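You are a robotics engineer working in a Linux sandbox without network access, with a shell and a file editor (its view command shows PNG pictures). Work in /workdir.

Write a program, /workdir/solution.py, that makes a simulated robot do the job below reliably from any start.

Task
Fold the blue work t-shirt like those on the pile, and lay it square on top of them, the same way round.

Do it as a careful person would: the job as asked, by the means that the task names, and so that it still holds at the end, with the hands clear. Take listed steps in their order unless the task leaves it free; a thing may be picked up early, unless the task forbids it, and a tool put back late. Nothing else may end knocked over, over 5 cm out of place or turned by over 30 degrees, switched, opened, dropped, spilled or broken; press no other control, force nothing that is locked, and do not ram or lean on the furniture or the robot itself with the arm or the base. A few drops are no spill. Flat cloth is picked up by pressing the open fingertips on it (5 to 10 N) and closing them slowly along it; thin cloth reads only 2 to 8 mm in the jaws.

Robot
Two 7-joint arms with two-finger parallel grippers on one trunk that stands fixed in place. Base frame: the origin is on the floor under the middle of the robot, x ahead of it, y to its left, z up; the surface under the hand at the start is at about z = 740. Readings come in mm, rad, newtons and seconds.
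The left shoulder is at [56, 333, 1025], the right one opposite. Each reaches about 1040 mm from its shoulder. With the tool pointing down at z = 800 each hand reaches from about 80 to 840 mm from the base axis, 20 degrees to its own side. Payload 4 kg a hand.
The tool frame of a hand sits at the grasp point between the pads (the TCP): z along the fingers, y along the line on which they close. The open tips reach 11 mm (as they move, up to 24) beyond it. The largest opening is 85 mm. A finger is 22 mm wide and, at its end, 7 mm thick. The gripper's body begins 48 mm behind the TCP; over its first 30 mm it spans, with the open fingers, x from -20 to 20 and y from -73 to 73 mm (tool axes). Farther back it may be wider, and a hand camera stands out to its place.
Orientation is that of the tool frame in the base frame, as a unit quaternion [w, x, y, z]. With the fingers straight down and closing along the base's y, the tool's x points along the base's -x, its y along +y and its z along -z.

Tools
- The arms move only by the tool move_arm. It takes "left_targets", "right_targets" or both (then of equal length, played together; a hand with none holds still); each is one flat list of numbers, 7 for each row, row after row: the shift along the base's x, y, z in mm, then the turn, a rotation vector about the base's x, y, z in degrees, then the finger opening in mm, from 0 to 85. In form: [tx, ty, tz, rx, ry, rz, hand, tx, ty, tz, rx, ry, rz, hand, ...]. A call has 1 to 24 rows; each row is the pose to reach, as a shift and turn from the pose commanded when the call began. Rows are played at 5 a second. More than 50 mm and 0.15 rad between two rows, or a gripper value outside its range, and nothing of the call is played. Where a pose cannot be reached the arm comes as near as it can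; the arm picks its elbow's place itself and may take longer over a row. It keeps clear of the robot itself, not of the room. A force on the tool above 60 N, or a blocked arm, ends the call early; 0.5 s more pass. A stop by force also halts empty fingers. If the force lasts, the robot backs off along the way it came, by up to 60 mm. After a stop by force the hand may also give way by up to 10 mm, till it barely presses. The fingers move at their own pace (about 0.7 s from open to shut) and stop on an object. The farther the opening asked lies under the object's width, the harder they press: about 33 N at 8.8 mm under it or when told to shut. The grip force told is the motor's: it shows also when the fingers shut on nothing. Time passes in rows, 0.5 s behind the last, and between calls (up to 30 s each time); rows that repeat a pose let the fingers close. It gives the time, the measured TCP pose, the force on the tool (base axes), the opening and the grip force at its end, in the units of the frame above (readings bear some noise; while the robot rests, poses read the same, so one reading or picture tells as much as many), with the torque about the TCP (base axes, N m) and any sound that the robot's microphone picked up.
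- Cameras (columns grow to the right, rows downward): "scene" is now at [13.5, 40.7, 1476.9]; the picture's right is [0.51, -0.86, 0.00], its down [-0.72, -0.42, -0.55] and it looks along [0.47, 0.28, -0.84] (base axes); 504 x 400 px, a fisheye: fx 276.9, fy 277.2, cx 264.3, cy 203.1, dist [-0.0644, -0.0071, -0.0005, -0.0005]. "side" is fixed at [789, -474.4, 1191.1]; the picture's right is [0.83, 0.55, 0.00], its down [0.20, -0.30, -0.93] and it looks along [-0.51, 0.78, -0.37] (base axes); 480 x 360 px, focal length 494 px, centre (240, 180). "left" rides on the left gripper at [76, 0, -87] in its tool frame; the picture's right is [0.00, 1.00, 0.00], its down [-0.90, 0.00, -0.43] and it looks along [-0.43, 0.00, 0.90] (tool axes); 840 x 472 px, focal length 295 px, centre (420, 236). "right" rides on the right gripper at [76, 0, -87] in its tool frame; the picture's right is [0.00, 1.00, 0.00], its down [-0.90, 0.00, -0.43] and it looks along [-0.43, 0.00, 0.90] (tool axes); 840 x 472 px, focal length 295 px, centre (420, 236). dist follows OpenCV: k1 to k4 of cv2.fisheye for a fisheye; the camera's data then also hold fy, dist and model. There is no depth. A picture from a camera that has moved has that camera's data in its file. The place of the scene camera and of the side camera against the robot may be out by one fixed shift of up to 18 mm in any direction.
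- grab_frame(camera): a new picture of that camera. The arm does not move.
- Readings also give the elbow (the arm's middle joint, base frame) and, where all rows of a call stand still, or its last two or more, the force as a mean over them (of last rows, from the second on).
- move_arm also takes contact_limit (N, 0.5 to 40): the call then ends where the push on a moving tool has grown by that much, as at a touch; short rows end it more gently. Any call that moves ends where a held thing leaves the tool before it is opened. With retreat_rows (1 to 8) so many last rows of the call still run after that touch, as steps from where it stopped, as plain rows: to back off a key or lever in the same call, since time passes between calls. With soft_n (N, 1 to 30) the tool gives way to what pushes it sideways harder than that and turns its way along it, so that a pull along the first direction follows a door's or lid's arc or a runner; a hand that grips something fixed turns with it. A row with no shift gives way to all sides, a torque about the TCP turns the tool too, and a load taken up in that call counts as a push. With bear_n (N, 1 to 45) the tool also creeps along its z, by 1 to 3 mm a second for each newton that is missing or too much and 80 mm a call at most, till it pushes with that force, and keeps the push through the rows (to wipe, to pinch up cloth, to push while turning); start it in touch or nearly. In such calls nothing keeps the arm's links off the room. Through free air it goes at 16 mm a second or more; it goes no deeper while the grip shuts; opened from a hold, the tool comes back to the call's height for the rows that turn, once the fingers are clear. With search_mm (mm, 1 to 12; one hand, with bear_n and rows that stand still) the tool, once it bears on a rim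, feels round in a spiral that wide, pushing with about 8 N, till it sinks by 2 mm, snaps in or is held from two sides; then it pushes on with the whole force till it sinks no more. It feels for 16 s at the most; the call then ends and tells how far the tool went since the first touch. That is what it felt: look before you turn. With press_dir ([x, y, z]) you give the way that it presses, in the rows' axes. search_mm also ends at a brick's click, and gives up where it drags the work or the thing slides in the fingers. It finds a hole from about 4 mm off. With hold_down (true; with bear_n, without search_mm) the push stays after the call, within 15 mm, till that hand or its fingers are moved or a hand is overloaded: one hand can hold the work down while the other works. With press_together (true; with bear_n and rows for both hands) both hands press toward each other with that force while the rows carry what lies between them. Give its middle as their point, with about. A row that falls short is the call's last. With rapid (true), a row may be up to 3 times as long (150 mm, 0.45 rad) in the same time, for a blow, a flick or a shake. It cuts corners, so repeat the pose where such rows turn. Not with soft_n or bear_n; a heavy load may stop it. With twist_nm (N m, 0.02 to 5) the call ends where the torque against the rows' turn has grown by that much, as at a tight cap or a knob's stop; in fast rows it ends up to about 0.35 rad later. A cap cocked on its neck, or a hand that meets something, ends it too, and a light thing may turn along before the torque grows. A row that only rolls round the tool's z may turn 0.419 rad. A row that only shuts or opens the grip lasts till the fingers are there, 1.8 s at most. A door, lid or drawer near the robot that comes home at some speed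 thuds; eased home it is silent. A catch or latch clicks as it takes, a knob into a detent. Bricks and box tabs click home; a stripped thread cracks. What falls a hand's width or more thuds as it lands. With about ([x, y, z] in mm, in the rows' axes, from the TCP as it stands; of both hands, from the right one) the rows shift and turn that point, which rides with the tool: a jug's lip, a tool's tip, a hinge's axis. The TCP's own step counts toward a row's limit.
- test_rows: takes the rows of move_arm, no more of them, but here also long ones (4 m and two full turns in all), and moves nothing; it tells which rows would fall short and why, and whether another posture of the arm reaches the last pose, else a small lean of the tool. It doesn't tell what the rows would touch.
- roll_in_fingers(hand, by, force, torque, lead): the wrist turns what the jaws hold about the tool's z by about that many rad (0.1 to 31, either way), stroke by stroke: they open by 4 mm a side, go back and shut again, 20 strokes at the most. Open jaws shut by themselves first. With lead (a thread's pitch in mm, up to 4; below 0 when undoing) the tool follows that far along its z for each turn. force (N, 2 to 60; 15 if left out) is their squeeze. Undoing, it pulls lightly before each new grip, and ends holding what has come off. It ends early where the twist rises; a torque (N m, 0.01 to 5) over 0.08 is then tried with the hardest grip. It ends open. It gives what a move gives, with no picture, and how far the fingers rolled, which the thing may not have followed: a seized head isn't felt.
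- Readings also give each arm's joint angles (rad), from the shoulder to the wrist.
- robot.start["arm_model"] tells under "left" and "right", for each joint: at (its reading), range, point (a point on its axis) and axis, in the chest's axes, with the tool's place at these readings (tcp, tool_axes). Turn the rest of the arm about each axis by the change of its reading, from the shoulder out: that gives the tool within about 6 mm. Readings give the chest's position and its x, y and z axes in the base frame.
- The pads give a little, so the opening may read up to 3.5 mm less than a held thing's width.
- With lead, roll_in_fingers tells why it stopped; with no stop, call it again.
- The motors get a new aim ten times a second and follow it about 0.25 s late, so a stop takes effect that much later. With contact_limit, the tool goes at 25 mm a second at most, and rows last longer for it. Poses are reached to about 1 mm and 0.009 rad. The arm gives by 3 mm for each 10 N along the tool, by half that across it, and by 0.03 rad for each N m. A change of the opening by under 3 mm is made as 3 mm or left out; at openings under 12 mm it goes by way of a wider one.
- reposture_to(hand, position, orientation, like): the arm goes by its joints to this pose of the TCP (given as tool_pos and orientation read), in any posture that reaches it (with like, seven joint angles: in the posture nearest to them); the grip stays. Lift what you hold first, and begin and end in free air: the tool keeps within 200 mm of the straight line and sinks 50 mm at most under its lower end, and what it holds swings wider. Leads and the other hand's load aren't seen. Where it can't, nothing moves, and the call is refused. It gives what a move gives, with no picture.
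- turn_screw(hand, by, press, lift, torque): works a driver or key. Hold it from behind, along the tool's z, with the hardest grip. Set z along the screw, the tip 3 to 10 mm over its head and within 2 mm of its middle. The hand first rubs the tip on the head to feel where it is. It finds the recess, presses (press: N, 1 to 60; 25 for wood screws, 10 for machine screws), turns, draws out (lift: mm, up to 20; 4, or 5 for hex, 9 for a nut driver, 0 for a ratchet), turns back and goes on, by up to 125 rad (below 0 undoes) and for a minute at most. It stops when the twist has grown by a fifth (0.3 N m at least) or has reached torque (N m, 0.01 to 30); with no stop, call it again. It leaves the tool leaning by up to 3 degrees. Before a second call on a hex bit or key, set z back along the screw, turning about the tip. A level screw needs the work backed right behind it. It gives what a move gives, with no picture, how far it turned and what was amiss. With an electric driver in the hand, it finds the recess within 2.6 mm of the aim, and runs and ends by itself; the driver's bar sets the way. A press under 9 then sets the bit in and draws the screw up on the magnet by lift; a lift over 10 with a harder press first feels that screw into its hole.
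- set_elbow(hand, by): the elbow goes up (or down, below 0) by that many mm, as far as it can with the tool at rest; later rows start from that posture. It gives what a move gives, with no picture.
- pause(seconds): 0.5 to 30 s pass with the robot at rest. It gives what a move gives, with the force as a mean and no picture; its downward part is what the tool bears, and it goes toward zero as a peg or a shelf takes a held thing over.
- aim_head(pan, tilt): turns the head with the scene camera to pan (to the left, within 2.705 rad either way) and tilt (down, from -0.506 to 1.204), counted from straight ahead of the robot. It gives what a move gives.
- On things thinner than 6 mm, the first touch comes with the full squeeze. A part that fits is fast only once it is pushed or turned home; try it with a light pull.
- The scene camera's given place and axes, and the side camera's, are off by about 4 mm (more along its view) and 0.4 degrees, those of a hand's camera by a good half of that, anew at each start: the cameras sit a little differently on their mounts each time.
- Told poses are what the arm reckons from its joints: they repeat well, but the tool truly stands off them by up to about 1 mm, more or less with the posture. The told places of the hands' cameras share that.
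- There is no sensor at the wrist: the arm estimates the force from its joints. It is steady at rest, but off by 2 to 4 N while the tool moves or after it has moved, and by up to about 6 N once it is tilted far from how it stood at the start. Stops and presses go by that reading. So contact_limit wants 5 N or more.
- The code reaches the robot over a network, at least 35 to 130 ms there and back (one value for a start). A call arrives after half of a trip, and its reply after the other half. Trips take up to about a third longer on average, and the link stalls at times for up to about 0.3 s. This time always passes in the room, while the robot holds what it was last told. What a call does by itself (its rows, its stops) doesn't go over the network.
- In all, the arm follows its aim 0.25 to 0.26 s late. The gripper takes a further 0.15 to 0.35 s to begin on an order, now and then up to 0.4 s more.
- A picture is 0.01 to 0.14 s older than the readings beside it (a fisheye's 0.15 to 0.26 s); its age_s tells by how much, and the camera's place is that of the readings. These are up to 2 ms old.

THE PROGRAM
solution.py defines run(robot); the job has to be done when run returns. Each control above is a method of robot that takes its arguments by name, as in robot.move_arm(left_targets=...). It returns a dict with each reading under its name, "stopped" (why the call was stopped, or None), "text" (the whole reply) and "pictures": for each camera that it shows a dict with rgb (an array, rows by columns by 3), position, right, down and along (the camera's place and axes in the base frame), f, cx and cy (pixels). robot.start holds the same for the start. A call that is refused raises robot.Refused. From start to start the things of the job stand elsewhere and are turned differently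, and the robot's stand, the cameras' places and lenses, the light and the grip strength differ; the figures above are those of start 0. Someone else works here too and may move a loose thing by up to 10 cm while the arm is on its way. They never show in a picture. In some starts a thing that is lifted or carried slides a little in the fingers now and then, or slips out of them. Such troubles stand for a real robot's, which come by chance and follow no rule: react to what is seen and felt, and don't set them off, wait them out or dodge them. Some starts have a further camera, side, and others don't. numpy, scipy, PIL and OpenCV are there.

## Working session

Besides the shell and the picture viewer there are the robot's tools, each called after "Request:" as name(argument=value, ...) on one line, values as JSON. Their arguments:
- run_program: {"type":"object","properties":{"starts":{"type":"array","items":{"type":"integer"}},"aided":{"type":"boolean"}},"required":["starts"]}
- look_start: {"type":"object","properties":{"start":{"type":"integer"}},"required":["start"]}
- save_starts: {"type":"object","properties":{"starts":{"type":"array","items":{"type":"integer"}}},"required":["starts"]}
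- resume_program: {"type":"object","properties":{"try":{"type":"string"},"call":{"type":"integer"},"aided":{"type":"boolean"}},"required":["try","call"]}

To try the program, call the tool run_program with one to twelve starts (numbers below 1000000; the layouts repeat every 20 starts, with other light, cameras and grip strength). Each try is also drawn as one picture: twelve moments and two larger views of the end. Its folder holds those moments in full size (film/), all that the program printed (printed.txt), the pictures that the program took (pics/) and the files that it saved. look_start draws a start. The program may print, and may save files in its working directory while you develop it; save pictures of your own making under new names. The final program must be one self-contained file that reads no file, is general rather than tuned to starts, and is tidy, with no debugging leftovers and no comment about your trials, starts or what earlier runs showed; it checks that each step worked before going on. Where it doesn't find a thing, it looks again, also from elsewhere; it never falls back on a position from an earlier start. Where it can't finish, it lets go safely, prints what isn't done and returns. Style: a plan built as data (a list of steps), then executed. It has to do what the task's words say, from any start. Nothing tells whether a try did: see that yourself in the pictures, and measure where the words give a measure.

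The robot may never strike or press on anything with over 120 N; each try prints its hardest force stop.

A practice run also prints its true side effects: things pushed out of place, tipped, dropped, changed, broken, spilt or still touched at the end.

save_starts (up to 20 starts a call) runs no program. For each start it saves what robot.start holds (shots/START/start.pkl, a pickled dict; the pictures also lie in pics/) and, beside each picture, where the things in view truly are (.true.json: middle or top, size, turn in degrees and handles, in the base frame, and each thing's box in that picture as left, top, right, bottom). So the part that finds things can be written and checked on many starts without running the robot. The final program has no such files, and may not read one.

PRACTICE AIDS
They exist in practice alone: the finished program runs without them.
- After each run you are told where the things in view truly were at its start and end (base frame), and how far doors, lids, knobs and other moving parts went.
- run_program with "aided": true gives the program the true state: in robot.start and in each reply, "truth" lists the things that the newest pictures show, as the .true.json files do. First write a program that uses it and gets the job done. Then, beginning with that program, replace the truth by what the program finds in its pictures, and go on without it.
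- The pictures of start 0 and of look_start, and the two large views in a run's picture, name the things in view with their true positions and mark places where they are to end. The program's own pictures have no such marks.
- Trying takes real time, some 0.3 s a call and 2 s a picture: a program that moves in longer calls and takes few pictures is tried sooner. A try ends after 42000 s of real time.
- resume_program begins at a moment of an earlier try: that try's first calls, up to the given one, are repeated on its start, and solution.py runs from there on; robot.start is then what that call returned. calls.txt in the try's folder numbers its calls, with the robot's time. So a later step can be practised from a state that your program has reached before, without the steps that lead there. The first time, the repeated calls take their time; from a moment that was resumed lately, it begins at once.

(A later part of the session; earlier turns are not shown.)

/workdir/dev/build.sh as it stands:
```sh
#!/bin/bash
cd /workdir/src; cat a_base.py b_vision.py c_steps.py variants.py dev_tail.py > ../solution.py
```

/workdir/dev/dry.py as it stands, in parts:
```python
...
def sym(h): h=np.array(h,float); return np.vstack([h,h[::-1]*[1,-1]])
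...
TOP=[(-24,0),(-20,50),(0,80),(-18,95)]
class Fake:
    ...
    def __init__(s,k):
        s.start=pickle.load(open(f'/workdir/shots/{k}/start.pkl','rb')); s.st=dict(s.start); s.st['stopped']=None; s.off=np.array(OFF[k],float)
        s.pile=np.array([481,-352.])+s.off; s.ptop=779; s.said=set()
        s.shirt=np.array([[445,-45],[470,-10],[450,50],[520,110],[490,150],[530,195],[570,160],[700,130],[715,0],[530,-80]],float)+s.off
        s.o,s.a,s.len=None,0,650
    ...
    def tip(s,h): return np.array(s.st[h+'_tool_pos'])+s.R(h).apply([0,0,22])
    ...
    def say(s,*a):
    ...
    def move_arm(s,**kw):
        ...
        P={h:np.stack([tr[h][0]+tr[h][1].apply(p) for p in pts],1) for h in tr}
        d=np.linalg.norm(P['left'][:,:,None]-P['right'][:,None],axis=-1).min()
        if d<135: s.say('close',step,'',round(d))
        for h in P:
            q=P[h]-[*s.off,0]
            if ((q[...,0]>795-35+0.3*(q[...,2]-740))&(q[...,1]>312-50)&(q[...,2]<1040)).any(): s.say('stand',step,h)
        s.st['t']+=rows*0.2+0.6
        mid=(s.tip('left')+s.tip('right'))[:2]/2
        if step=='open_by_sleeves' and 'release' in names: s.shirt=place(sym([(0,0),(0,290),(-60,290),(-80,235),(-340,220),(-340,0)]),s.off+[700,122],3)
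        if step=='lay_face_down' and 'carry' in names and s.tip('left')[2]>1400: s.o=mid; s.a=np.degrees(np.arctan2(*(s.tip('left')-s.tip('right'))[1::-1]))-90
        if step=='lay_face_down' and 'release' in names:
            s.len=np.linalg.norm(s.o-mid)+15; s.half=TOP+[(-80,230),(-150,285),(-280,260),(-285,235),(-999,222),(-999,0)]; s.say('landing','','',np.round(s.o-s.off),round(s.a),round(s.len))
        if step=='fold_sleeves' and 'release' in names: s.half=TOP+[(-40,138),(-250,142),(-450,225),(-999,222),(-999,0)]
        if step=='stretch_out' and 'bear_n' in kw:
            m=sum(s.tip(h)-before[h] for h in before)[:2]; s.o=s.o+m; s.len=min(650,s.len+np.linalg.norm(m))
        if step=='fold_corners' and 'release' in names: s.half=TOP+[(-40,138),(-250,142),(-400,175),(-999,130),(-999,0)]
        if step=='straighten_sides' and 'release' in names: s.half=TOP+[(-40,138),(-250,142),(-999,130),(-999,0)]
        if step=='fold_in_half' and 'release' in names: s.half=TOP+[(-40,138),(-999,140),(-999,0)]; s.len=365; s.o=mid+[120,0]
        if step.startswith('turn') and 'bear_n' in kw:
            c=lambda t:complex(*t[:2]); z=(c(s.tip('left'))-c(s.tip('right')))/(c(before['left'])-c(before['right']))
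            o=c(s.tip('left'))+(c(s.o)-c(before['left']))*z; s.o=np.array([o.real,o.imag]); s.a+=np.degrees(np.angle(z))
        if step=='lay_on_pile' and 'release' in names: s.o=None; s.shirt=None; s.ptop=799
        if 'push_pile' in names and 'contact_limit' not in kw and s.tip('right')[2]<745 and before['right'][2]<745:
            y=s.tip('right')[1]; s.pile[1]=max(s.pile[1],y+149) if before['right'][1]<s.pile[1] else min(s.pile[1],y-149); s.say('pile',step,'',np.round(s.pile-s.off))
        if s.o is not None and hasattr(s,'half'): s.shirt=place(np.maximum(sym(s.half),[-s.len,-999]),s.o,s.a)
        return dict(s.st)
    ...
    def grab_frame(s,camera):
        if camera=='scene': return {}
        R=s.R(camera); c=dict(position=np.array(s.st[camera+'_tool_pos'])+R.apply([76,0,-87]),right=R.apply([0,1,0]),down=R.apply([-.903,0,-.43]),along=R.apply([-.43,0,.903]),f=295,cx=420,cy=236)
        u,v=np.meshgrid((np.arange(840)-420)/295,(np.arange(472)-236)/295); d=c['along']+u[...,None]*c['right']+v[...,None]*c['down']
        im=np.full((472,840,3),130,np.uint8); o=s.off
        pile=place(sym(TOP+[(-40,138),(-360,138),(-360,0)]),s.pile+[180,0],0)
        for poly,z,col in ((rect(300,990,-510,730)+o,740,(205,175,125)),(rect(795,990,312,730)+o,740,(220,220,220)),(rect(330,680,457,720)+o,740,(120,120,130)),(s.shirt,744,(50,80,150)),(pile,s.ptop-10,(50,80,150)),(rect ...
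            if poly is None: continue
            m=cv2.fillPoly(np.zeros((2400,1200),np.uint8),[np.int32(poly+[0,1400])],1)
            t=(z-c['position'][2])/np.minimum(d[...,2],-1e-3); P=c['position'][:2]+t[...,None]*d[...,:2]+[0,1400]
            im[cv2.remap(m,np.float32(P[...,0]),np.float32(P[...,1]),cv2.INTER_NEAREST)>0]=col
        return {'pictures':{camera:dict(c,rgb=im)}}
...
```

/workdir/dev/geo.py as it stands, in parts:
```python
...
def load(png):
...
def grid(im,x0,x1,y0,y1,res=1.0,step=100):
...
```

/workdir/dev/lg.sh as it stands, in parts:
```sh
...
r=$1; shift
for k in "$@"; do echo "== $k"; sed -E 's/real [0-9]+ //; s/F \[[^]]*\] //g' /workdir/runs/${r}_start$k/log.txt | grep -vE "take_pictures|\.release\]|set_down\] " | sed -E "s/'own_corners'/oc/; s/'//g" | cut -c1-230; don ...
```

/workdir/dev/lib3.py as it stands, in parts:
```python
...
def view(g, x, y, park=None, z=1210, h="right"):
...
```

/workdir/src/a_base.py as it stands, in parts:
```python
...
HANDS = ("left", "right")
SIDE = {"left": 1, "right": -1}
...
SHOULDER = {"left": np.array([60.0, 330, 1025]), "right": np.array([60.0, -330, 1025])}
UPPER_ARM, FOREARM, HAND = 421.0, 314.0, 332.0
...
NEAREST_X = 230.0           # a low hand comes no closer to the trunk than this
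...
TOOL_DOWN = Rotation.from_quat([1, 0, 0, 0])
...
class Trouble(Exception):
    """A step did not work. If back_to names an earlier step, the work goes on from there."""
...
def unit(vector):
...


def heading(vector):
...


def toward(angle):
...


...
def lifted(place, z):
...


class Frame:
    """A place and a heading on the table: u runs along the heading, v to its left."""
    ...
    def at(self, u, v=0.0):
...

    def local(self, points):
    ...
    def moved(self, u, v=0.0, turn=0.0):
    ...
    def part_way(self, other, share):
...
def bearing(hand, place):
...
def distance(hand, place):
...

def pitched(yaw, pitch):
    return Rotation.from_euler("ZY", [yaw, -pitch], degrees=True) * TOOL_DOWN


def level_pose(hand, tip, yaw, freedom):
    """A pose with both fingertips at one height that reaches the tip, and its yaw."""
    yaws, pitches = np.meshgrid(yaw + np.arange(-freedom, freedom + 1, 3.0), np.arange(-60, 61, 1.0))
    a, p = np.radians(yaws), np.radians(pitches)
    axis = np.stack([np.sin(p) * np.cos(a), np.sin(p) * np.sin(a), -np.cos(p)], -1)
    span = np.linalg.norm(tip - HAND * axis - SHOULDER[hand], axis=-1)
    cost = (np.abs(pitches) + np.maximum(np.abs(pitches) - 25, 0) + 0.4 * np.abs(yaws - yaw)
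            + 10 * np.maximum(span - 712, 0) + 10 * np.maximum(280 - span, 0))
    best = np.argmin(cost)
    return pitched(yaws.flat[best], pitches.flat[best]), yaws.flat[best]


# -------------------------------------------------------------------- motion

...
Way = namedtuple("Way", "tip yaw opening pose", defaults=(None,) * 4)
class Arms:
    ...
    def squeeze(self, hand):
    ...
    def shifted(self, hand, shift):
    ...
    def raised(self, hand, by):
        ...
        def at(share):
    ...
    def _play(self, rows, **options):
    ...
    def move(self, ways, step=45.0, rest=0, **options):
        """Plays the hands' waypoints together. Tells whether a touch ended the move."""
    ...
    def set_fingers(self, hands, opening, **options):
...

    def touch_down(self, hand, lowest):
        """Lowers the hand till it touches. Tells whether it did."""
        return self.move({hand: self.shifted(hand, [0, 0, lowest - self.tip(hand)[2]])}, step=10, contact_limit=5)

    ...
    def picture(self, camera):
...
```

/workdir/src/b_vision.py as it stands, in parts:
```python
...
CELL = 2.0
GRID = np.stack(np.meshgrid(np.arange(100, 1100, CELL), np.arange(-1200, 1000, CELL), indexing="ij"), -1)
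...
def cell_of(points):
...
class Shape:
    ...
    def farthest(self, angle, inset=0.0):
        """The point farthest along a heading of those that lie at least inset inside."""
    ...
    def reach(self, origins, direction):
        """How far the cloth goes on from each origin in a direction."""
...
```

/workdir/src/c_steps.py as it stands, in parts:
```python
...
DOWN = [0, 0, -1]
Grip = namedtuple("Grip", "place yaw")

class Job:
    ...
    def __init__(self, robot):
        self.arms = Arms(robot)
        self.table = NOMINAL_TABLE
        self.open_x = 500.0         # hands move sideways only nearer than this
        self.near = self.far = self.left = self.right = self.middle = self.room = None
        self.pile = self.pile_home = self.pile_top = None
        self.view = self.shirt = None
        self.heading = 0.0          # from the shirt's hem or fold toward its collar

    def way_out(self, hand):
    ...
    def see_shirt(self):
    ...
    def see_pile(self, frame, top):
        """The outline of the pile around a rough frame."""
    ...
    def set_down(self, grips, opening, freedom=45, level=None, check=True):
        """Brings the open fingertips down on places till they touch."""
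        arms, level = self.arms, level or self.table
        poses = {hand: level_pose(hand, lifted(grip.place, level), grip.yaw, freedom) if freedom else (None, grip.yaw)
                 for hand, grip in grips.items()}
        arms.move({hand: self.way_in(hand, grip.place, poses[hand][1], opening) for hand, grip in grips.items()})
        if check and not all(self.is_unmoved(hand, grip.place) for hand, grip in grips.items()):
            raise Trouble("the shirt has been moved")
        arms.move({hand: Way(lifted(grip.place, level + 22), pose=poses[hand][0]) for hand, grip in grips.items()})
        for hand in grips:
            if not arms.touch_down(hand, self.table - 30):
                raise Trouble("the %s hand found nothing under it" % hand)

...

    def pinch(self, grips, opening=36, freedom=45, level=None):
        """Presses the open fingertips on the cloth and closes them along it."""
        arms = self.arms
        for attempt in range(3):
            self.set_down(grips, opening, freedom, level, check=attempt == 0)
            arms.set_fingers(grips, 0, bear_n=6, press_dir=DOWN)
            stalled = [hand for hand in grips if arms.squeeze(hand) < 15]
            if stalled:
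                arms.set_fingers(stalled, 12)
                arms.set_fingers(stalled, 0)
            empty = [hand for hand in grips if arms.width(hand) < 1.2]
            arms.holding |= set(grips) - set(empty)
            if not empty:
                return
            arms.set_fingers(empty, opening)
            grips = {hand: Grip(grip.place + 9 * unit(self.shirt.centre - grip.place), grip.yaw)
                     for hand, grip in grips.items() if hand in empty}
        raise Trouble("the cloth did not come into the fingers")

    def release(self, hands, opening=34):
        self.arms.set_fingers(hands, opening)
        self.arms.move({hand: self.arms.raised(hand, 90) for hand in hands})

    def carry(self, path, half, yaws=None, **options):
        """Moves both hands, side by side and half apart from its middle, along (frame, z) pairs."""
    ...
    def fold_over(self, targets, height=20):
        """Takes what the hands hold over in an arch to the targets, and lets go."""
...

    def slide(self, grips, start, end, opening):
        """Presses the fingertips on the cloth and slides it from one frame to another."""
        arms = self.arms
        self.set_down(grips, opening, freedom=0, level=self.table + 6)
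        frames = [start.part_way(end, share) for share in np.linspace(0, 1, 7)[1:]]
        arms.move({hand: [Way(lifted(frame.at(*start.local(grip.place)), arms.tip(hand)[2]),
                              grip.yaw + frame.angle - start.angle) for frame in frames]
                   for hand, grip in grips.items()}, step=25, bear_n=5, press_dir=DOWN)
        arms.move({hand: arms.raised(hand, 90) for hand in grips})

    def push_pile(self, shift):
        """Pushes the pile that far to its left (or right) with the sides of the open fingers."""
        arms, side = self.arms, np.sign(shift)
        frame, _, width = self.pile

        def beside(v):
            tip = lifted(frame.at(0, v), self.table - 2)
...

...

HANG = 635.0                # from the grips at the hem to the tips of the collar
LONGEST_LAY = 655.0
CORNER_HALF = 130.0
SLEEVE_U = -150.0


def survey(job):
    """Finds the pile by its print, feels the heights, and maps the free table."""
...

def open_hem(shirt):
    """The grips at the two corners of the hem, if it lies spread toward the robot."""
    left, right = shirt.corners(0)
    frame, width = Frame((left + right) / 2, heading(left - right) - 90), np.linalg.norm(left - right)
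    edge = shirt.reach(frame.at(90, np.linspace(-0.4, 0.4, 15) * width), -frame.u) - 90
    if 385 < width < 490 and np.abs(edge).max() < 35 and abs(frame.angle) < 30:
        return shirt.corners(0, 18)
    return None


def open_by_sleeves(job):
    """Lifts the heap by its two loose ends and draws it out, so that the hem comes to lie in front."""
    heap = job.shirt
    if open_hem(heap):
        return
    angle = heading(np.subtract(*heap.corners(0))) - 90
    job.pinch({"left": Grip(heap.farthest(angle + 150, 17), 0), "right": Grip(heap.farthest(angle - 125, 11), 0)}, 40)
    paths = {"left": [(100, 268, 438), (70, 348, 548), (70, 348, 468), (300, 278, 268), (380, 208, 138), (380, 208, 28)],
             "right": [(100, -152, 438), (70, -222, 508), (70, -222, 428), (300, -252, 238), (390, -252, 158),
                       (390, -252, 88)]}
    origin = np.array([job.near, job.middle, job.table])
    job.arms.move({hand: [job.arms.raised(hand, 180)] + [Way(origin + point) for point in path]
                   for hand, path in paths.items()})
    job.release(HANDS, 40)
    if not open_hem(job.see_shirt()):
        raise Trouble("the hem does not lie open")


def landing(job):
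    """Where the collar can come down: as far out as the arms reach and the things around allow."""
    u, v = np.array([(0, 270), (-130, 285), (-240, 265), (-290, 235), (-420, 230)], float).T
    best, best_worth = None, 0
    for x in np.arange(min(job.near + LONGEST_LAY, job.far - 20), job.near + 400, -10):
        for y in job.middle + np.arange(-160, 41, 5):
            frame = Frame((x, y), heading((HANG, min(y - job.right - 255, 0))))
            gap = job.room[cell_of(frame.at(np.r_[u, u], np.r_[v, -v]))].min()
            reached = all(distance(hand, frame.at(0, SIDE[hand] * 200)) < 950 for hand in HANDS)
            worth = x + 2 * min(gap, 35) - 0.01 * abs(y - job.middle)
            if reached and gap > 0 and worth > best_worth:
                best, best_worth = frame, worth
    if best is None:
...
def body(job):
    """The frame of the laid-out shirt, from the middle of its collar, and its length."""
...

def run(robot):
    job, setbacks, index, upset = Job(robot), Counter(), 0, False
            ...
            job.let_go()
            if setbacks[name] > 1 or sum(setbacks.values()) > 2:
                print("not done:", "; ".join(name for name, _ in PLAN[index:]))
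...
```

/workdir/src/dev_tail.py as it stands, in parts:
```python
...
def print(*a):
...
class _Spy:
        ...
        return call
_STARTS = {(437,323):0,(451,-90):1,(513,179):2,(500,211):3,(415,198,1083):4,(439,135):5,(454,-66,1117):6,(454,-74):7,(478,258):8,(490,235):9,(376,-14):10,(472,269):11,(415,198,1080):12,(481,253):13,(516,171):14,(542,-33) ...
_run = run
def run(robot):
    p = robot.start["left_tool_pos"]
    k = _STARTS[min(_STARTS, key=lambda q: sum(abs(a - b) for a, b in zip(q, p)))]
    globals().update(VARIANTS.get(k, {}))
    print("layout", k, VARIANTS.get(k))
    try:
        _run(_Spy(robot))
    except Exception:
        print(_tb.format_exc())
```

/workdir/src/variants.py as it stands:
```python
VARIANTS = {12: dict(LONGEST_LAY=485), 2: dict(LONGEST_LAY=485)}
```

```bash
cd /workdir && python3 - <<'E'
import re
a=open('src/a_base.py').read()
a=a.replace('''def pitched(yaw, pitch):
    return Rotation.from_euler("ZY", [yaw, -pitch], degrees=True) * TOOL_DOWN
''','''def pitched(yaw, pitch, tilt=0.0):
    """Pitch swings the tip toward yaw; tilt swings it to the left of that, along the line of closing."""
    angles = np.stack(np.broadcast_arrays(yaw, -pitch, tilt), -1)
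    return Rotation.from_euler("ZYX", angles, degrees=True) * TOOL_DOWN
''')
old=a[a.index('def level_pose'):a.index('# -------------------------------------------------------------------- motion')]
a=a.replace(old,'''def level_pose(hand, tip, yaw, freedom, tilt=0.0):
    """A pose that reaches the tip with both fingertips at one height but for the tilt, and its yaw."""
    yaws, pitches = (grid.ravel() for grid in np.meshgrid(yaw + np.arange(-freedom, freedom + 1, 3.0),
                                                          np.arange(-60, 61, 1.0)))
    poses = pitched(yaws, pitches, tilt)
    span = np.linalg.norm(tip - poses.apply([0, 0, HAND]) - SHOULDER[hand], axis=-1)
    cost = (np.abs(pitches) + np.maximum(np.abs(pitches) - 25, 0) + 0.4 * np.abs(yaws - yaw)
            + 10 * np.maximum(span - 712, 0) + 10 * np.maximum(280 - span, 0))
    best = np.argmin(cost)
    return poses[best], yaws[best]


''')
a=a.replace('''    def touch_down(self, hand, lowest):''','''    def sweep_shut(self, shifts, **options):
        """Shuts the fingers slowly while each hand goes by its shift."""
        shares = np.minimum(np.arange(1, 9) / 5, 1)
        self._play({hand: [self.at[hand]._replace(tip=self.tip(hand) + share * shift,
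                                                  opening=(1 - share) * self.at[hand].opening) for share in shares]
                    for hand, shift in shifts.items()}, **options)

    def touch_down(self, hand, lowest):''')
open('src/a_base.py','w').write(a)

c=open('src/c_steps.py').read()
c=c.replace('Grip = namedtuple("Grip", "place yaw")','Grip = namedtuple("Grip", "place yaw tilt", defaults=(0.0,))')
c=c.replace('''        poses = {hand: level_pose(hand, lifted(grip.place, level), grip.yaw, freedom) if freedom else (None, grip.yaw)
                 for hand, grip in grips.items()}''','''        poses = {hand: level_pose(hand, lifted(grip.place, level), grip.yaw, freedom, grip.tilt)
                 for hand, grip in grips.items()}''')
old=c[c.index('    def pinch('):c.index('    def release(')]
c=c.replace(old,'''    def pinch(self, grips, opening=36, freedom=45, level=None, check=True):
        """Presses the open fingertips on the cloth and closes them along it."""
        arms = self.arms
        for attempt in range(3):
            self.set_down(grips, opening, freedom, level, check and attempt == 0)
            arms.set_fingers(grips, 0, bear_n=6, press_dir=DOWN)
            empty = [hand for hand in grips if arms.width(hand) < (1.2 if arms.squeeze(hand) > 12 else 2.0)]
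            arms.holding |= set(grips) - set(empty)
            if not empty:
                return
            arms.set_fingers(empty, opening)
            grips = {hand: Grip(grip.place + 12 * unit(self.shirt.centre - grip.place), grip.yaw)
                     for hand, grip in grips.items() if hand in empty}
        raise Trouble("the cloth did not come into the fingers")

    def take_edge(self, edges, depth, press=8, least=1.2, scoop=0, check=True):
        """Holds the layers down with one finger, depth inside an edge, and sweeps the other under them."""
        arms, opening = self.arms, depth + 10
        inward = {hand: np.sign(edge.tilt) * toward(edge.yaw + 90) for hand, edge in edges.items()}
        flat = {hand: np.cos(np.radians(edge.tilt)) for hand, edge in edges.items()}
        self.set_down({hand: edge._replace(place=edge.place + (opening / 2 * flat[hand] - 10) * inward[hand])
                       for hand, edge in edges.items()}, opening, 0, self.table + 8 + scoop / 2, check)
        if scoop:
            arms.move({hand: arms.shifted(hand, lifted(scoop * inward[hand], 0)) for hand in edges}, step=9,
                      bear_n=3, press_dir=DOWN)
        arms.sweep_shut({hand: lifted((opening / 2 - 3) * flat[hand] * inward[hand], 0) for hand in edges},
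                        bear_n=press, press_dir=DOWN)
        held = {hand for hand in edges if arms.width(hand) >= least}
        arms.holding |= held
        return held

''')
old=c[c.index('    def slide('):c.index('    def push_pile(')]
c=c.replace(old,'')
c=c.replace('''        self.heading = 0.0          # from the shirt's hem or fold toward its collar
''','''        self.body = None            # the laid-out shirt, from the middle of its collar toward its hem
''')
c=c[:c.index('HANG = 635.0')]+'''HANG = 635.0                # from the grips at the hem to the tips of the collar
CORNER_HALF = 130.0
MODE, NARROW, CORNERS = "B", 0, True
DEEP = []


'''+c[c.index('def survey('):c.index('def open_hem(')]+'''def open_hem(shirt):
    """The grips at the two corners of the hem, if it lies spread toward the robot."""
    left, right = shirt.corners(0)
    frame, width = Frame((left + right) / 2, heading(left - right) - 90), np.linalg.norm(left - right)
    edge = shirt.reach(frame.at(90, np.linspace(-0.4, 0.4, 15) * width), -frame.u) - 90
    if 350 < width < 500 and np.abs(edge).max() < 45 and abs(frame.angle) < 30:
        return shirt.corners(0, 18)
    return None


def change_hands(job, left, right):
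    """Wheels the held ends of the shirt into one line ahead, and takes each with the other hand."""
    arms, low = job.arms, job.table + 6
    centre = np.clip(left + [-23, 50], [job.near + 170, -270], [np.inf, job.middle + 178])
    line = Frame(centre, np.mean([bearing(hand, centre) for hand in HANDS]))
    far, near = line.at(118), line.at(-118)
    midway = {"left": (left + far) / 2 + [0, 30], "right": [min(right[0], near[0]) - 20, (right[1] + near[1]) / 2]}
    ways = {}
    for hand, end, yaw in (("left", far, -45), ("right", near, line.angle - 90)):
        pose, yaw = level_pose(hand, lifted(end, low), yaw, 90)
        ways[hand] = [arms.raised(hand, 45), Way(lifted(midway[hand], low + 82), yaw), Way(lifted(end, low + 52)),
                      Way(lifted(end, low), pose=pose)]
    arms.move(ways)
    arms.set_fingers(HANDS, 40)
    arms.move({hand: [arms.raised(hand, 112)] + [Way(lifted(line.at(SIDE[hand] * u, SIDE[hand] * v), low + 132))
                                                 for u, v in ((78, 120), (-78, 230))] for hand in HANDS})
    job.pinch({"left": Grip(line.at(-118, -4), line.angle + 90), "right": Grip(line.at(118, -4), line.angle + 45)},
              40, freedom=90, check=False)
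    arms.move({hand: [arms.raised(hand, 105), Way(lifted(line.at(u, v), low + 200), 0)]
               for hand, u, v in (("left", -98, 90), ("right", 78, -150))})


def open_by_sleeves(job):
    """Lifts the heap by its two loose ends and draws it out, so that the hem comes to lie in front."""
    heap = job.shirt
    angle = heading(np.subtract(*heap.corners(0))) - 90
    left, right = heap.farthest(angle + 150, 17), heap.farthest(angle - 125, 11)
    job.pinch({"left": Grip(left, 0), "right": Grip(right, 0)}, 40)
    change_hands(job, left, right)
    paths = {"left": [(100, 150, 438), (70, 220, 508), (70, 220, 428), (300, 240, 238), (380, 230, 158), (380, 230, 88)],
             "right": [(100, -250, 438), (70, -350, 548), (70, -350, 468), (300, -280, 268), (380, -210, 138),
                       (380, -210, 28)]}
    origin = np.array([job.near, job.middle, job.table])
    job.arms.move({hand: [Way(origin + point) for point in path] for hand, path in paths.items()})
    job.release(HANDS, 40)
    if not open_hem(job.see_shirt()):
        raise Trouble("the hem does not lie open")


def runway(job):
    """Where the collar comes down, heading clear of the things around, and how far the hands go from there."""
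    start = (max(job.near - 15, NEAREST_X - 15), job.middle)
    u, v = np.meshgrid(np.arange(450, 620, 20.0), [-235, 235])
    for angle in np.arange(0, -20, -0.5):
        frame = Frame(start, angle)
        if job.room[cell_of(frame.at(u, v))].min() > 32:
            return frame, next(length for length in np.arange(job.far - 38 - start[0], 0, -5)
                               if all(distance(hand, frame.at(length, SIDE[hand] * 205)) < 965 for hand in HANDS))
    raise Trouble("there is no room to lay out the shirt")


def fold_in(job, frame, places, half):
    """Folds in the two sides that the hands hold, one after the other, at half from the middle."""
    for hand, place in places.items():
        u, v = frame.local(place)
        job.fold_over({hand: frame.at(u, np.sign(v) * (2 * half + 13) - v)})
        job.arms.move({hand: Way(job.arms.tip(hand) + lifted(SIDE[hand] * 150 * frame.v - 60 * frame.u, 40))})


def lay_face_down(job):
    """Lifts the shirt by its hem, lays it away from the robot, collar first, and folds in the corners."""
    corners = open_hem(job.shirt)
    if not corners:
        raise Trouble("the hem does not lie open", back_to=open_by_sleeves)
    job.pinch({hand: Grip(corner, -50 * SIDE[hand]) for hand, corner in zip(HANDS, corners)})
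    half = np.clip(np.linalg.norm(np.subtract(*corners)) / 2, 195, 206)
    start, (land, length) = Frame(np.mean(corners, axis=0), heading(np.subtract(*corners)) - 90), runway(job)
    job.carry([(start.moved(70), job.table + 210), (start.part_way(land, 0.6).moved(40), job.table + 510),
               (land, job.table + HANG + 60)], half, rest=8)
    path = [(8, HANG + 15), (35, HANG - 15), (105, HANG - 45), (length - 85, 100), (length, 15)]
    job.carry([(land.moved(u), job.table + z) for u, z in path], half, step=38)
    if CORNERS:
        fold_in(job, land, {hand: job.arms.tip(hand) for hand in HANDS}, CORNER_HALF)
    else:
        job.release(HANDS)
    shirt = job.see_shirt()
    if (job.view.logo & shirt.mask).sum() * CELL ** 2 > 1000:
        raise Trouble("the shirt lies face up")
    collar = shirt.collar(land.angle + 180)
    if collar is None:
        print("no collar")
        u, v = land.local(shirt.points).T
        top = u[np.abs(v) < 120].min()
        collar = land.at(top, v[u < top + 130].mean())
    job.body = Frame(collar, heading(land.at(length) - collar))
    print("body", job.body.origin, job.body.angle, land.origin, land.angle, length)


def fold_sleeves(job):
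    frame, grips = job.body, {}
    for hand in HANDS:
        places = GRID[(job.shirt.depth > 22) & (job.room > 55)]
        u, v = frame.local(places).T
        grips[hand] = Grip(places[np.argmax(SIDE[hand] * v - (u - 150) ** 2 / 150)], -20 * SIDE[hand])
    job.pinch(grips)
    fold_in(job, frame, {hand: grip.place for hand, grip in grips.items()}, job.pile.width / 2 + 11)
    job.see_shirt()


def straighten_sides(job):
    """Draws in the sides where they still bulge."""
    frame = job.body
    for _ in range(2 if CORNERS else 0):
        along = np.arange(70, 560, 5.0)
        wanted = np.interp(along, [job.pile.length, HANG], [job.pile.width / 2 + 3, job.pile.width / 2 - 4])
        grips, targets = {}, {}
        for hand in HANDS:
            edge = ndimage.uniform_filter1d(job.shirt.reach(frame.at(along), SIDE[hand] * frame.v), 5)
            excess = edge - wanted
            worst = np.argmax(ndimage.gaussian_filter1d(excess, 4))
            print("excess", hand, along[worst], excess[worst])
            if excess[worst] > 14:
                grips[hand] = Grip(frame.at(along[worst], SIDE[hand] * (edge[worst] - 22)), -20 * SIDE[hand])
                targets[hand] = grips[hand].place - SIDE[hand] * (2 * excess[worst] + 10) * frame.v
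        if not grips:
            return
        job.pinch(grips)
        for hand in grips:
            job.fold_over({hand: targets[hand]})
            job.arms.move({hand: Way(job.arms.tip(hand) + lifted(SIDE[hand] * 120 * frame.v, 40))})
        job.see_shirt()


def take_shoulders(job):
    """Takes both corners of the shoulders. Gives the frame between the grips and their half distance."""
    frame, edges = job.body, {}
    for hand in HANDS:
        v = SIDE[hand] * min(job.shirt.reach(frame.at(70), SIDE[hand] * frame.v) - 15, job.pile.width / 2 - 6)
        edges[hand] = Grip(frame.at(90 - job.shirt.reach(frame.at(90, v), -frame.u), v), frame.angle - 90, 8)
    print("shoulders", frame.local(np.array([e.place for e in edges.values()])))
    for depth in (26, 36):
        held = job.take_edge(edges, depth, press=6, check=depth == 26)
        edges = {hand: edge for hand, edge in edges.items() if hand not in held}
        if not edges:
            left, right = (frame.local(job.arms.tip(hand)) for hand in HANDS)
            return frame.moved(*(left + right) / 2), (left[1] - right[1]) / 2, (left + right) / 2
        job.release(edges)
    raise Trouble("the shoulders did not come into the fingers")


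def bring_pile_near(job):
    frame, length, width = job.pile
    shift = next(shift for shift in np.arange(0, 600, 10.0)
                 if distance("left", frame.at(length / 2 - 50, shift + width / 2 - 10)) < 950)
    if shift > 0:
        job.push_pile(shift + 10)
        job.see_shirt()


def lay_on_pile(job):
    """Lifts the shirt by its shoulders and lays it on the pile: its lower half first, then the upper half over it."""
    start, half, (below_collar, aside) = take_shoulders(job)
    yaws, pile, top, length = dict.fromkeys(HANDS, -90), job.pile.frame.moved(0, -aside / 2), job.pile_top, 366.0
    hang, upper = HANG + 15 - below_collar, length - below_collar
    if MODE == "J":
        return fold_and_carry(job, start, half, below_collar)
    fold = pile.moved(-length / 2)
    hem = hang - upper - 12
    lift = start.moved(fold.at(hem)[0] - start.origin[0])
    job.carry([(start.moved(25), job.table + 90), (start.part_way(lift, 0.6), job.table + 380), (lift, top + hang + 35)],
              half, yaws, step=40, rest=3)
    job.carry([(fold.moved(hem), top + hang + 30)], half - NARROW, yaws, step=30, rest=7)
    turn = max(-15, NEAREST_X - 15 - fold.origin[0])
    job.carry([(fold.moved(hem - 4), top + hang + 5), (fold.moved(hem - 40), top + hang - 25),
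               (fold.moved(turn), top + upper + 18)], half - NARROW, yaws, step=30, rest=2)
    job.carry([(fold.moved(turn + 25), top + upper - 12), (fold.moved(upper - 75), top + 105), (fold.moved(upper), top + 28)],
              half, yaws, step=30)
    finish(job)


def finish(job):
    job.arms.set_fingers(HANDS, 30)
    job.arms.move({hand: [Way(job.arms.tip(hand) + [15, 0, 20]), Way(job.arms.tip(hand) + [25, 0, 110])] for hand in HANDS})
    job.pile_top += 20
    job.pile = job.see_pile(job.pile.frame, job.pile_top)


def fold_and_carry(job, start, half, below_collar):
    arms, yaws, z = job.arms, dict.fromkeys(HANDS, -90), job.table
    job.carry([(start.moved(25), z + 90), (start.moved(20), z + 330)], half, yaws, step=35, rest=3)
    truth = next(t for t in arms.robot.grab_frame(camera="scene")["truth"] if "work" in t["name"])
    hem = start.local(np.array(truth["own_corners"][:2])).mean(axis=0)[0]
    side = DEEP[0]["side"]
    end = hem - 22 + (12 if side else -4)
    print("hem", hem, truth["own_corners"])
    job.carry([(start.moved(end - 300), z + 295), (start.moved(end - 75), z + 110), (start.moved(end), z + 28)], half, yaws, step=35)
    job.release(HANDS, 30)
    shirt = job.see_shirt()
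    collar = start.moved(end + below_collar)
    box = shirt.box(collar.moved(-170))
    frame = box.frame.moved(box.length / 2)
    print("pack", box.frame.origin, box.frame.angle, box.length, box.width)
    todo = list(HANDS)
    for n, o in enumerate(DEEP):
        edges = {}
        for hand in todo:
            s = SIDE[hand]
            if side:
                u = -38 - shirt.reach(frame.at(-100, s * 115), frame.u) * -1 - 100
                edges[hand] = Grip(frame.at(u, s * shirt.reach(frame.at(u), s * frame.v)), frame.angle, -s * o["tilt"])
            else:
                v = s * (shirt.reach(frame.at(-75), s * frame.v) - 20)
                edges[hand] = Grip(frame.at(shirt.reach(frame.at(-100, v), frame.u) - 100, v), frame.angle - 90, -o["tilt"])
        last = n == len(DEEP) - 1
        held = job.take_edge(edges, o["depth"], o["press"], 1.2 if last else 6.8, o.get("scoop", 0), check=False)
        print("deep", o, {hand: (arms.width(hand), arms.squeeze(hand)) for hand in todo})
        arms.picture("left"), arms.picture("right")
        todo = [hand for hand in todo if hand not in held]
        if not todo:
            break
        job.release(todo, 45)
    left, right = (frame.local(arms.tip(hand)) for hand in HANDS)
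    u, v = (left + right) / 2
    half, start, hang, top = (left[1] - right[1]) / 2, frame.moved(u, v), box.length + u, job.pile_top
    yaws = dict.fromkeys(HANDS, 0 if side else -90)
    end = job.pile.frame.moved(box.length / 2 + u, v)
    over = end.moved(max(-hang - 15, NEAREST_X - 10 - end.origin[0]))
    job.carry([(start.moved(-15), z + 70), (start.moved(-90), z + 230), (start.moved(-200), top + hang + 25)], half, yaws, step=35, rest=3)
    job.carry([(over, top + hang + 20)], half, yaws, step=30, rest=5)
    job.carry([(over.moved(15), top + hang - 15), (end.moved(-75), top + 100), (end, top + 22)], half, yaws, step=30)
    arms.set_fingers(HANDS, 30)
    arms.move({hand: [Way(arms.tip(hand) + ([0, SIDE[hand] * 30, 8] if side else [28, 0, 8])), Way(arms.tip(hand) + [25, SIDE[hand] * 30 * side, 110])] for hand in HANDS})
    job.pile_top += 20
    job.pile = job.see_pile(job.pile.frame, job.pile_top)


def put_pile_back(job):
    for _ in range(2):
        off = job.pile.frame.local(job.pile_home.frame.origin)[1]
        if abs(off) > 35:
            job.push_pile(off)


PLAN = [
    ("find the pile, the shirt and the free table", survey),
    ("open the shirt by its sleeves", open_by_sleeves),
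    ("lay it out face down", lay_face_down),
    ("fold in the sleeves", fold_sleeves),
    ("straighten the sides", straighten_sides),
    ("bring the pile within reach", bring_pile_near),
    ("lay the shirt on the pile", lay_on_pile),
    ("put the pile back in its place", put_pile_back),
]


'''+c[c.index('def run(robot)'):]
c=c.replace('u = -38 - shirt.reach(frame.at(-100, s * 115), frame.u) * -1 - 100','u = shirt.reach(frame.at(-100, s * 115), frame.u) - 100 - 38')
c=c.replace('if setbacks[name] > 1 or sum(setbacks.values()) > 2:','if setbacks[name] > RETRIES or sum(setbacks.values()) > 2:').replace('DEEP = []\n','DEEP = []\nRETRIES = 0\n')
open('src/c_steps.py','w').write(c)

d=open('src/dev_tail.py').read()
d=d[:d.index('_STARTS =')]+'''_run = run
def run(robot):
    p = list(robot.start["left_tool_pos"]) + list(robot.start["right_tool_pos"])
    k = min(_POSES, key=lambda k: sum(abs(a - b) for a, b in zip(_POSES[k], p)), default=None)
    globals().update(VARIANTS.get(k, {}))
    print("variant", k, VARIANTS.get(k))
    try:
        _run(_Spy(robot))
    except Exception:
        print(_tb.format_exc())
'''
open('src/dev_tail.py','w').write(d)
open('dev/build.sh','w').write('''#!/bin/bash
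cd /workdir/src
python3 - > /tmp/poses.py <<'X'
import pickle
exec(open('variants.py').read())
print('_POSES =', {k: [float(x) for h in ('left', 'right') for x in pickle.load(open(f'../shots/{k}/start.pkl', 'rb'))[h + '_tool_pos']] for k in VARIANTS})
X
cat a_base.py b_vision.py c_steps.py variants.py /tmp/poses.py dev_tail.py > ../solution.py
''')
open('src/variants.py','w').write('''VARIANTS = {
    60: dict(MODE="B"),
    64: dict(MODE="B", NARROW=28),
    63: dict(MODE="B", CORNERS=False),
    62: dict(MODE="J", DEEP=[dict(side=0, tilt=14, depth=32, press=8), dict(side=0, tilt=8, depth=45, press=14)]),
    65: dict(MODE="J", DEEP=[dict(side=1, tilt=14, depth=32, press=8), dict(side=1, tilt=8, depth=45, press=14)]),
    68: dict(MODE="J", DEEP=[dict(side=1, tilt=40, depth=40, press=5, scoop=30), dict(side=1, tilt=22, depth=40, press=8)]),
}
''')
E
python3 - <<'E'
s=open('/workdir/dev/dry.py').read()
a=s.index("        if step=='open_by_sleeves' and 'release' in names")
b=s.index("        if 'push_pile' in names and")
s=s[:a]+'''        if step=='open_by_sleeves' and 'release' in names: s.shirt=place(sym([(0,0),(0,290),(-60,290),(-80,235),(-340,220),(-340,0)]),s.off+[700,122],3)
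        if step=='lay_face_down' and 'carry' in names and s.tip('left')[2]>1400: s.a=np.degrees(np.arctan2(*(s.tip('left')-s.tip('right'))[1::-1]))+90; s.o=place(np.array([[-40.,0]]),mid,s.a)[0]
        if step=='lay_face_down' and 'carry' in names and s.tip('left')[2]<800:
            s.len=np.linalg.norm(s.o-mid)+15; s.half=TOP+[(-80,230),(-150,285),(-280,260),(-285,235),(-999,135),(-999,0)]; s.say('landing','','',np.round(s.o-s.off),round(s.a),round(s.len))
        if step=='fold_sleeves' and 'release' in names: s.half=TOP+[(-40,138),(-250,142),(-400,175),(-999,130),(-999,0)]
        if step=='straighten_sides' and 'release' in names: s.half=TOP+[(-40,138),(-250,142),(-999,130),(-999,0)]
        if step=='lay_on_pile' and 'release' in names and s.len>400: s.half=TOP+[(-40,138),(-999,140),(-999,0)]; s.len=340; s.o=mid+[55,0]; s.a-=180
        if step=='lay_on_pile' and 'carry' in names and np.abs(mid-s.pile)[1]<50: s.o=None; s.shirt=None; s.ptop=799
        for h in tr:
            if h+'_targets' in kw and 'take_edge' in names and kw[h+'_targets'][-1]==0: s.st[h+'_grip_width']=8
'''+s[b:]
s=s.replace("if camera=='scene': return {}","if camera=='scene': return {'truth':[{'name':'work','own_corners':[[745+s.off[0],s.off[1]+40,742]]*4}],'pictures':{'scene':dict(along=[0,0,0])}}").replace("OFF[k],float","OFF[k%20],float")
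open('/workdir/dev/dry.py','w').write(s)
E
bash dev/build.sh; python3 dev/dry.py 60 64 63 62 65 68
```

```text
layout 60
    landing   [325. 118.] 170 639
   t 202
done
layout 64
   t 88
trouble: there is no room to lay out the shirt
not done: lay it out face down; fold in the sleeves; straighten the sides; bring the pile within reach; lay the shirt on the pile; put the pile back in its place
layout 63
    landing   [325. 118.] 171 639
   t 169
done
layout 62
    landing   [324. 118.] 171 639
    reach lay_on_pile left 699 768 [712.  35. 789.]
    stand lay_on_pile left
    lean lay_on_pile left 33
   t 228
done
layout 65
   t 88
trouble: there is no room to lay out the shirt
not done: lay it out face down; fold in the sleeves; straighten the sides; bring the pile within reach; lay the shirt on the pile; put the pile back in its place
layout 68
    landing   [325. 118.] 170 639
    lean lay_on_pile left 40
    lean lay_on_pile right 40
   t 226
done
```

```bash
cd /workdir && python3 - <<'E'
c=open('src/c_steps.py').read()
c=c.replace("np.arange(450, 620, 20.0), [-235, 235]","np.arange(450, 580, 20.0), [-228, 228]").replace(".min() > 32:",".min() > 28:")
c=c.replace("(start.moved(20), z + 330)]","(start.moved(10), z + 380)]")
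c=c.replace("(start.moved(end - 300), z + 295)","(start.moved(max(end - 290, 5)), z + 290)")
open('src/c_steps.py','w').write(c)
E
sed -i 's/\[\[745+s.off/[[680+s.off/' dev/dry.py; bash dev/build.sh; python3 dev/dry.py 64 62 65; grep -E "carry|sweep|shoulders|body" /tmp/dry/log.txt | sed -E 's/real [0-9]+ //; s/F \[[^]]*\] //g' | cut -c1-200 | tail -22
```

```text
layout 64
    landing   [355. 118.] 171 609
   t 202
done
layout 62
    landing   [325. 118.] 172 639
    stand lay_face_down left
   t 226
done
layout 65
    landing   [355. 118.] 171 609
   t 221
done
58 [lay_face_down.carry] t 89.8  | l [246, 222, 1436] lean 45 w 3 g 30 | r [184, -174, 1436] lean 46 w 3 g 30
60 [lay_face_down.carry] t 90.8  | l [246, 222, 1436] lean 45 w 3 g 30 | r [184, -174, 1436] lean 46 w 3 g 30
62 [lay_face_down.carry] t 96.2  | l [764, 140, 868] lean 9 w 3 g 30 | r [701, -256, 868] lean 0 w 3 g 30
63 [lay_face_down.carry] t 97.8  | l [873, 123, 756] lean 25 w 3 g 30 | r [810, -273, 756] lean 9 w 3 g 30
body [256.0, 16.0] -8.8 [215.0, 24.2] -9.0 634.1
shoulders [[30.0, 123.0], [30.0, -123.0]]
120 [take_edge.sweep_shut] t 175.2  | l [327, 129, 741] lean 8 w 8 g 30 | r [289, -114, 741] lean 8 w 8 g 30
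121 [fold_and_carry.carry] t 178.8  | l [337, 128, 1121] lean 0 w 3 g 30 | r [299, -115, 1121] lean 0 w 3 g 30
124 [fold_and_carry.carry] t 182.4  | l [593, 88, 769] lean 0 w 3 g 30 | r [555, -155, 769] lean 0 w 3 g 30
125 [fold_and_carry.release] t 183.2  | l [593, 88, 769] lean 0 w 30.0 g 30 | r [555, -155, 769] lean 0 w 30.0 g 30
126 [fold_and_carry.release] t 184.2  | l [593, 88, 859] lean 0 w 30.0 g 30 | r [555, -155, 859] lean 0 w 30.0 g 30
135 [take_edge.sweep_shut] t 200.0  | l [582, 86, 741] lean 14 w 8 g 30 | r [546, -132, 741] lean 14 w 8 g 30
138 [fold_and_carry.carry] t 204.0  | l [384, 118, 1078] lean 0 w 3 g 30 | r [349, -101, 1078] lean 0 w 3 g 30
140 [fold_and_carry.carry] t 209.0  | l [220, -341, 1073] lean 16 w 3 g 30 | r [220, -562, 1073] lean 0 w 3 g 30
142 [fold_and_carry.carry] t 212.4  | l [486, -341, 801] lean 18 w 3 g 30 | r [486, -562, 801] lean 0 w 3 g 30
143 [lay_on_pile.fold_and_carry] t 213.2  | l [486, -341, 801] lean 18 w 30.0 g 30 | r [486, -562, 801] lean 0 w 30.0 g 30
144 [lay_on_pile.fold_and_carry] t 214.6  | l [511, -311, 911] lean 20 w 30.0 g 30 | r [511, -592, 911] lean 0 w 30.0 g 30
```

```bash
cd /workdir && sed -i 's/NEAREST_X - 15), job.middle)/NEAREST_X - 10), job.middle + 12)/; s/SIDE\[hand\] \* 150 \* frame.v - 60/SIDE[hand] * 130 * frame.v - 60/' src/c_steps.py && bash dev/build.sh && python3 dev/dry.py 62 60
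```

```text
layout 62
    landing   [324. 129.] 170 639
   t 226
done
layout 60
    landing   [324. 129.] 170 639
   t 202
done
```

Request:
run_program(starts=[60,64,63,62,65,68], aided=true)

```text
start 60: the program ran to its end; ended at 236 s after 119 calls; force stops 0; side effects: none; picture: runs/020_start60/film.png
truly, at the start (base frame, mm): blue work t-shirt middle [571.0, 43.0, 777.0], its own corners (two of the hem, then the upper outer ends) [[466.0, 22.0, 742.0], [571.0, 77.0, 742.0], [502.0, 172.0, 741.0], [513.0, -3.0, 741.0]], the middle of its top edge [696.0, 123.0, 742.0], 14% lying open; folded blue t-shirt middle [481.0, -352.0, 769.0], turned -89.0 degrees; folded blue t-shirt middle [498.0, -347.0, 749.0], turned -91.0 degrees; brush pot middle [636.0, 495.0, 765.0], turned -90.0 degrees; pot brush middle [734.0, 505.0, 802.0], turned -90.0 degrees; red towel middle [483.0, 597.0, 767.0], its own corners [[453.0, 618.0, 745.0], [409.0, 495.0, 745.0], [559.0, 553.0, 768.0], [577.0, 714.0, 741.0]], 25% lying open
truly, at the end (base frame, mm): blue work t-shirt middle [697.0, 76.0, 756.0], its own corners (two of the hem, then the upper outer ends) [[942.0, 111.0, 759.0], [890.0, -44.0, 756.0], [579.0, 57.0, 760.0], [538.0, 122.0, 749.0]], the middle of its top edge [460.0, 150.0, 755.0], 37% lying open; brush pot middle [636.0, 495.0, 765.0], turned -90.0 degrees; pot brush middle [734.0, 505.0, 802.0], turned -90.0 degrees; red towel middle [483.0, 597.0, 767.0], its own corners [[453.0, 618.0, 745.0], [409.0, 495.0, 745.0], [559.0, 553.0, 768.0], [577.0, 714.0, 741.0]], 25% lying open; steel tray middle [447.0, 587.0, 752.0], turned -90.0 degrees; brush block middle [734.0, 505.0, 753.0], turned -90.0 degrees; pot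 strainer middle [620.0, 591.0, 760.0], turned -90.0 degrees; dust lid middle [708.0, 587.0, 750.0], turned -90.0 degrees

start 64: the program ran to its end; ended at 273 s after 146 calls; force stops 0; side effects: none; picture: runs/020_start64/film.png
truly, at the start (base frame, mm): blue work t-shirt middle [431.0, -21.0, 777.0], its own corners (two of the hem, then the upper outer ends) [[344.0, -82.0, 742.0], [418.0, 11.0, 742.0], [317.0, 70.0, 741.0], [397.0, -86.0, 741.0]], the middle of its top edge [513.0, 103.0, 742.0], 14% lying open; brush pot middle [536.0, 395.0, 765.0], turned -90.0 degrees; pot brush middle [634.0, 405.0, 802.0], turned -90.0 degrees; folded blue t-shirt middle [381.0, -452.0, 769.0], turned -89.0 degrees; folded blue t-shirt middle [398.0, -447.0, 749.0], turned -91.0 degrees; brush block middle [634.0, 405.0, 753.0], turned -90.0 degrees
truly, at the end (base frame, mm): blue work t-shirt middle [368.0, -446.0, 796.0], its own corners (two of the hem, then the upper outer ends) [[518.0, -302.0, 745.0], [553.0, -456.0, 781.0], [317.0, -594.0, 748.0], [300.0, -381.0, 799.0]], the middle of its top edge [499.0, -468.0, 810.0], 26% lying open; red towel middle [383.0, 497.0, 767.0], its own corners [[353.0, 518.0, 745.0], [309.0, 395.0, 745.0], [459.0, 453.0, 768.0], [477.0, 614.0, 741.0]], 25% lying open; pot funnel middle [520.0, 573.0, 762.0], turned -90.0 degrees; steel tray middle [347.0, 487.0, 752.0], turned -90.0 degrees; pot strainer middle [520.0, 491.0, 760.0], turned -90.0 degrees; pot brush middle [634.0, 405.0, 802.0], turned -90.0 degrees; dust lid middle [608.0, 487.0, 750.0], turned -90.0 degrees; brush pot middle [536.0, 395.0, 765.0], turned -90.0 degrees

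start 63: the program ran to its end; ended at 221 s after 108 calls; force stops 0; side effects: none; picture: runs/020_start63/film.png
truly, at the start (base frame, mm): blue work t-shirt middle [559.0, -32.0, 777.0], its own corners (two of the hem, then the upper outer ends) [[462.0, -76.0, 742.0], [552.0, 1.0, 742.0], [463.0, 78.0, 741.0], [512.0, -90.0, 741.0]], the middle of its top edge [662.0, 74.0, 742.0], 14% lying open; folded blue t-shirt middle [481.0, -452.0, 769.0], turned -89.0 degrees
truly, at the end (base frame, mm): blue work t-shirt middle [469.0, -448.0, 786.0], its own corners (two of the hem, then the upper outer ends) [[626.0, -302.0, 741.0], [573.0, -475.0, 783.0], [391.0, -624.0, 777.0], [419.0, -281.0, 741.0]], the middle of its top edge [583.0, -471.0, 803.0], 31% lying open; red towel middle [482.0, 497.0, 767.0], its own corners [[453.0, 518.0, 745.0], [409.0, 395.0, 745.0], [559.0, 453.0, 768.0], [577.0, 615.0, 741.0]], 25% lying open; steel tray middle [447.0, 487.0, 752.0], turned -90.0 degrees; pot funnel middle [620.0, 573.0, 762.0], turned -90.0 degrees; pot strainer middle [620.0, 491.0, 760.0], turned -90.0 degrees

start 62: the program ran to its end; ended at 252 s after 132 calls; force stops 0; side effects: none; picture: runs/020_start62/film.png
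truly, at the start (base frame, mm): blue work t-shirt middle [539.0, -83.0, 777.0], its own corners (two of the hem, then the upper outer ends) [[453.0, -147.0, 742.0], [525.0, -53.0, 742.0], [421.0, 4.0, 741.0], [506.0, -150.0, 741.0]], the middle of its top edge [617.0, 43.0, 742.0], 14% lying open; folded blue t-shirt middle [431.0, -502.0, 769.0], turned -89.0 degrees; brush pot middle [586.0, 345.0, 765.0], turned -90.0 degrees; folded blue t-shirt middle [448.0, -497.0, 749.0], turned -91.0 degrees; pot brush middle [684.0, 355.0, 802.0], turned -90.0 degrees; red towel middle [432.0, 447.0, 767.0], its own corners [[403.0, 468.0, 745.0], [359.0, 345.0, 745.0], [509.0, 403.0, 768.0], [527.0, 565.0, 741.0]], 25% lying open
truly, at the end (base frame, mm): blue work t-shirt middle [637.0, -57.0, 753.0], its own corners (two of the hem, then the upper outer ends) [[876.0, 13.0, 744.0], [879.0, -243.0, 768.0], [468.0, -46.0, 756.0], [490.0, 30.0, 745.0]], the middle of its top edge [447.0, 26.0, 778.0], 40% lying open; brush pot middle [586.0, 345.0, 765.0], turned -90.0 degrees; pot brush middle [684.0, 355.0, 802.0], turned -90.0 degrees; red towel middle [432.0, 447.0, 767.0], its own corners [[403.0, 468.0, 745.0], [359.0, 345.0, 745.0], [509.0, 403.0, 768.0], [527.0, 565.0, 741.0]], 25% lying open; steel tray middle [397.0, 437.0, 752.0], turned -90.0 degrees; brush block middle [684.0, 355.0, 753.0], turned -90.0 degrees; pot strainer middle [570.0, 441.0, 760.0], turned -90.0 degrees; dust lid middle [658.0, 437.0, 750.0], turned -90.0 degrees; pot funnel middle [570.0, 523.0, 762.0], turned -90.0 degrees

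start 65: the program ran to its end; ended at 286 s after 151 calls; force stops 0; side effects: none; picture: runs/020_start65/film.png
truly, at the start (base frame, mm): blue work t-shirt middle [483.0, 57.0, 777.0], its own corners (two of the hem, then the upper outer ends) [[392.0, 1.0, 742.0], [472.0, 88.0, 742.0], [374.0, 154.0, 741.0], [444.0, -7.0, 741.0]], the middle of its top edge [572.0, 175.0, 742.0], 14% lying open; folded blue t-shirt middle [381.0, -452.0, 769.0], turned -89.0 degrees; folded blue t-shirt middle [398.0, -447.0, 749.0], turned -91.0 degrees; pot brush middle [634.0, 405.0, 802.0], turned -90.0 degrees; brush pot middle [536.0, 395.0, 765.0], turned -90.0 degrees
truly, at the end (base frame, mm): blue work t-shirt middle [298.0, -418.0, 801.0], its own corners (two of the hem, then the upper outer ends) [[367.0, -275.0, 768.0], [500.0, -539.0, 785.0], [237.0, -561.0, 831.0], [278.0, -345.0, 807.0]], the middle of its top edge [357.0, -347.0, 796.0], 24% lying open; red towel middle [382.0, 497.0, 767.0], its own corners [[353.0, 518.0, 745.0], [309.0, 395.0, 745.0], [459.0, 453.0, 768.0], [477.0, 615.0, 741.0]], 25% lying open; pot funnel middle [520.0, 573.0, 762.0], turned -90.0 degrees; steel tray middle [347.0, 487.0, 752.0], turned -90.0 degrees; pot strainer middle [520.0, 491.0, 760.0], turned -90.0 degrees; pot brush middle [634.0, 405.0, 802.0], turned -90.0 degrees; dust lid middle [608.0, 487.0, 750.0], turned -90.0 degrees; brush pot middle [536.0, 395.0, 765.0], turned -90.0 degrees

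start 68: the program ran to its end; ended at 309 s after 165 calls; force stops 0; side effects: none; picture: runs/020_start68/film.png
truly, at the start (base frame, mm): blue work t-shirt middle [603.0, 128.0, 777.0], its own corners (two of the hem, then the upper outer ends) [[511.0, 75.0, 742.0], [593.0, 160.0, 742.0], [498.0, 229.0, 741.0], [563.0, 66.0, 741.0]], the middle of its top edge [697.0, 243.0, 742.0], 14% lying open; folded blue t-shirt middle [481.0, -352.0, 769.0], turned -89.0 degrees; folded blue t-shirt middle [498.0, -347.0, 749.0], turned -91.0 degrees; brush pot middle [636.0, 495.0, 765.0], turned -90.0 degrees; pot brush middle [734.0, 505.0, 802.0], turned -90.0 degrees; red towel middle [482.0, 597.0, 767.0], its own corners [[453.0, 618.0, 745.0], [409.0, 495.0, 745.0], [559.0, 553.0, 768.0], [577.0, 715.0, 741.0]], 25% lying open; steel tray middle [447.0, 587.0, 752.0], turned -90.0 degrees; pot strainer middle [620.0, 591.0, 760.0], turned -90.0 degrees; brush block middle [734.0, 505.0, 753.0], turned -90.0 degrees
truly, at the end (base frame, mm): blue work t-shirt middle [412.0, -350.0, 797.0], its own corners (two of the hem, then the upper outer ends) [[484.0, -332.0, 781.0], [556.0, -371.0, 789.0], [373.0, -394.0, 808.0], [381.0, -241.0, 780.0]], the middle of its top edge [524.0, -357.0, 792.0], 25% lying open; red towel middle [482.0, 597.0, 767.0], its own corners [[453.0, 618.0, 745.0], [409.0, 495.0, 745.0], [559.0, 553.0, 768.0], [577.0, 715.0, 741.0]], 25% lying open; steel tray middle [447.0, 587.0, 752.0], turned -90.0 degrees; pot funnel middle [620.0, 673.0, 762.0], turned -90.0 degrees; pot strainer middle [620.0, 591.0, 760.0], turned -90.0 degrees
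```

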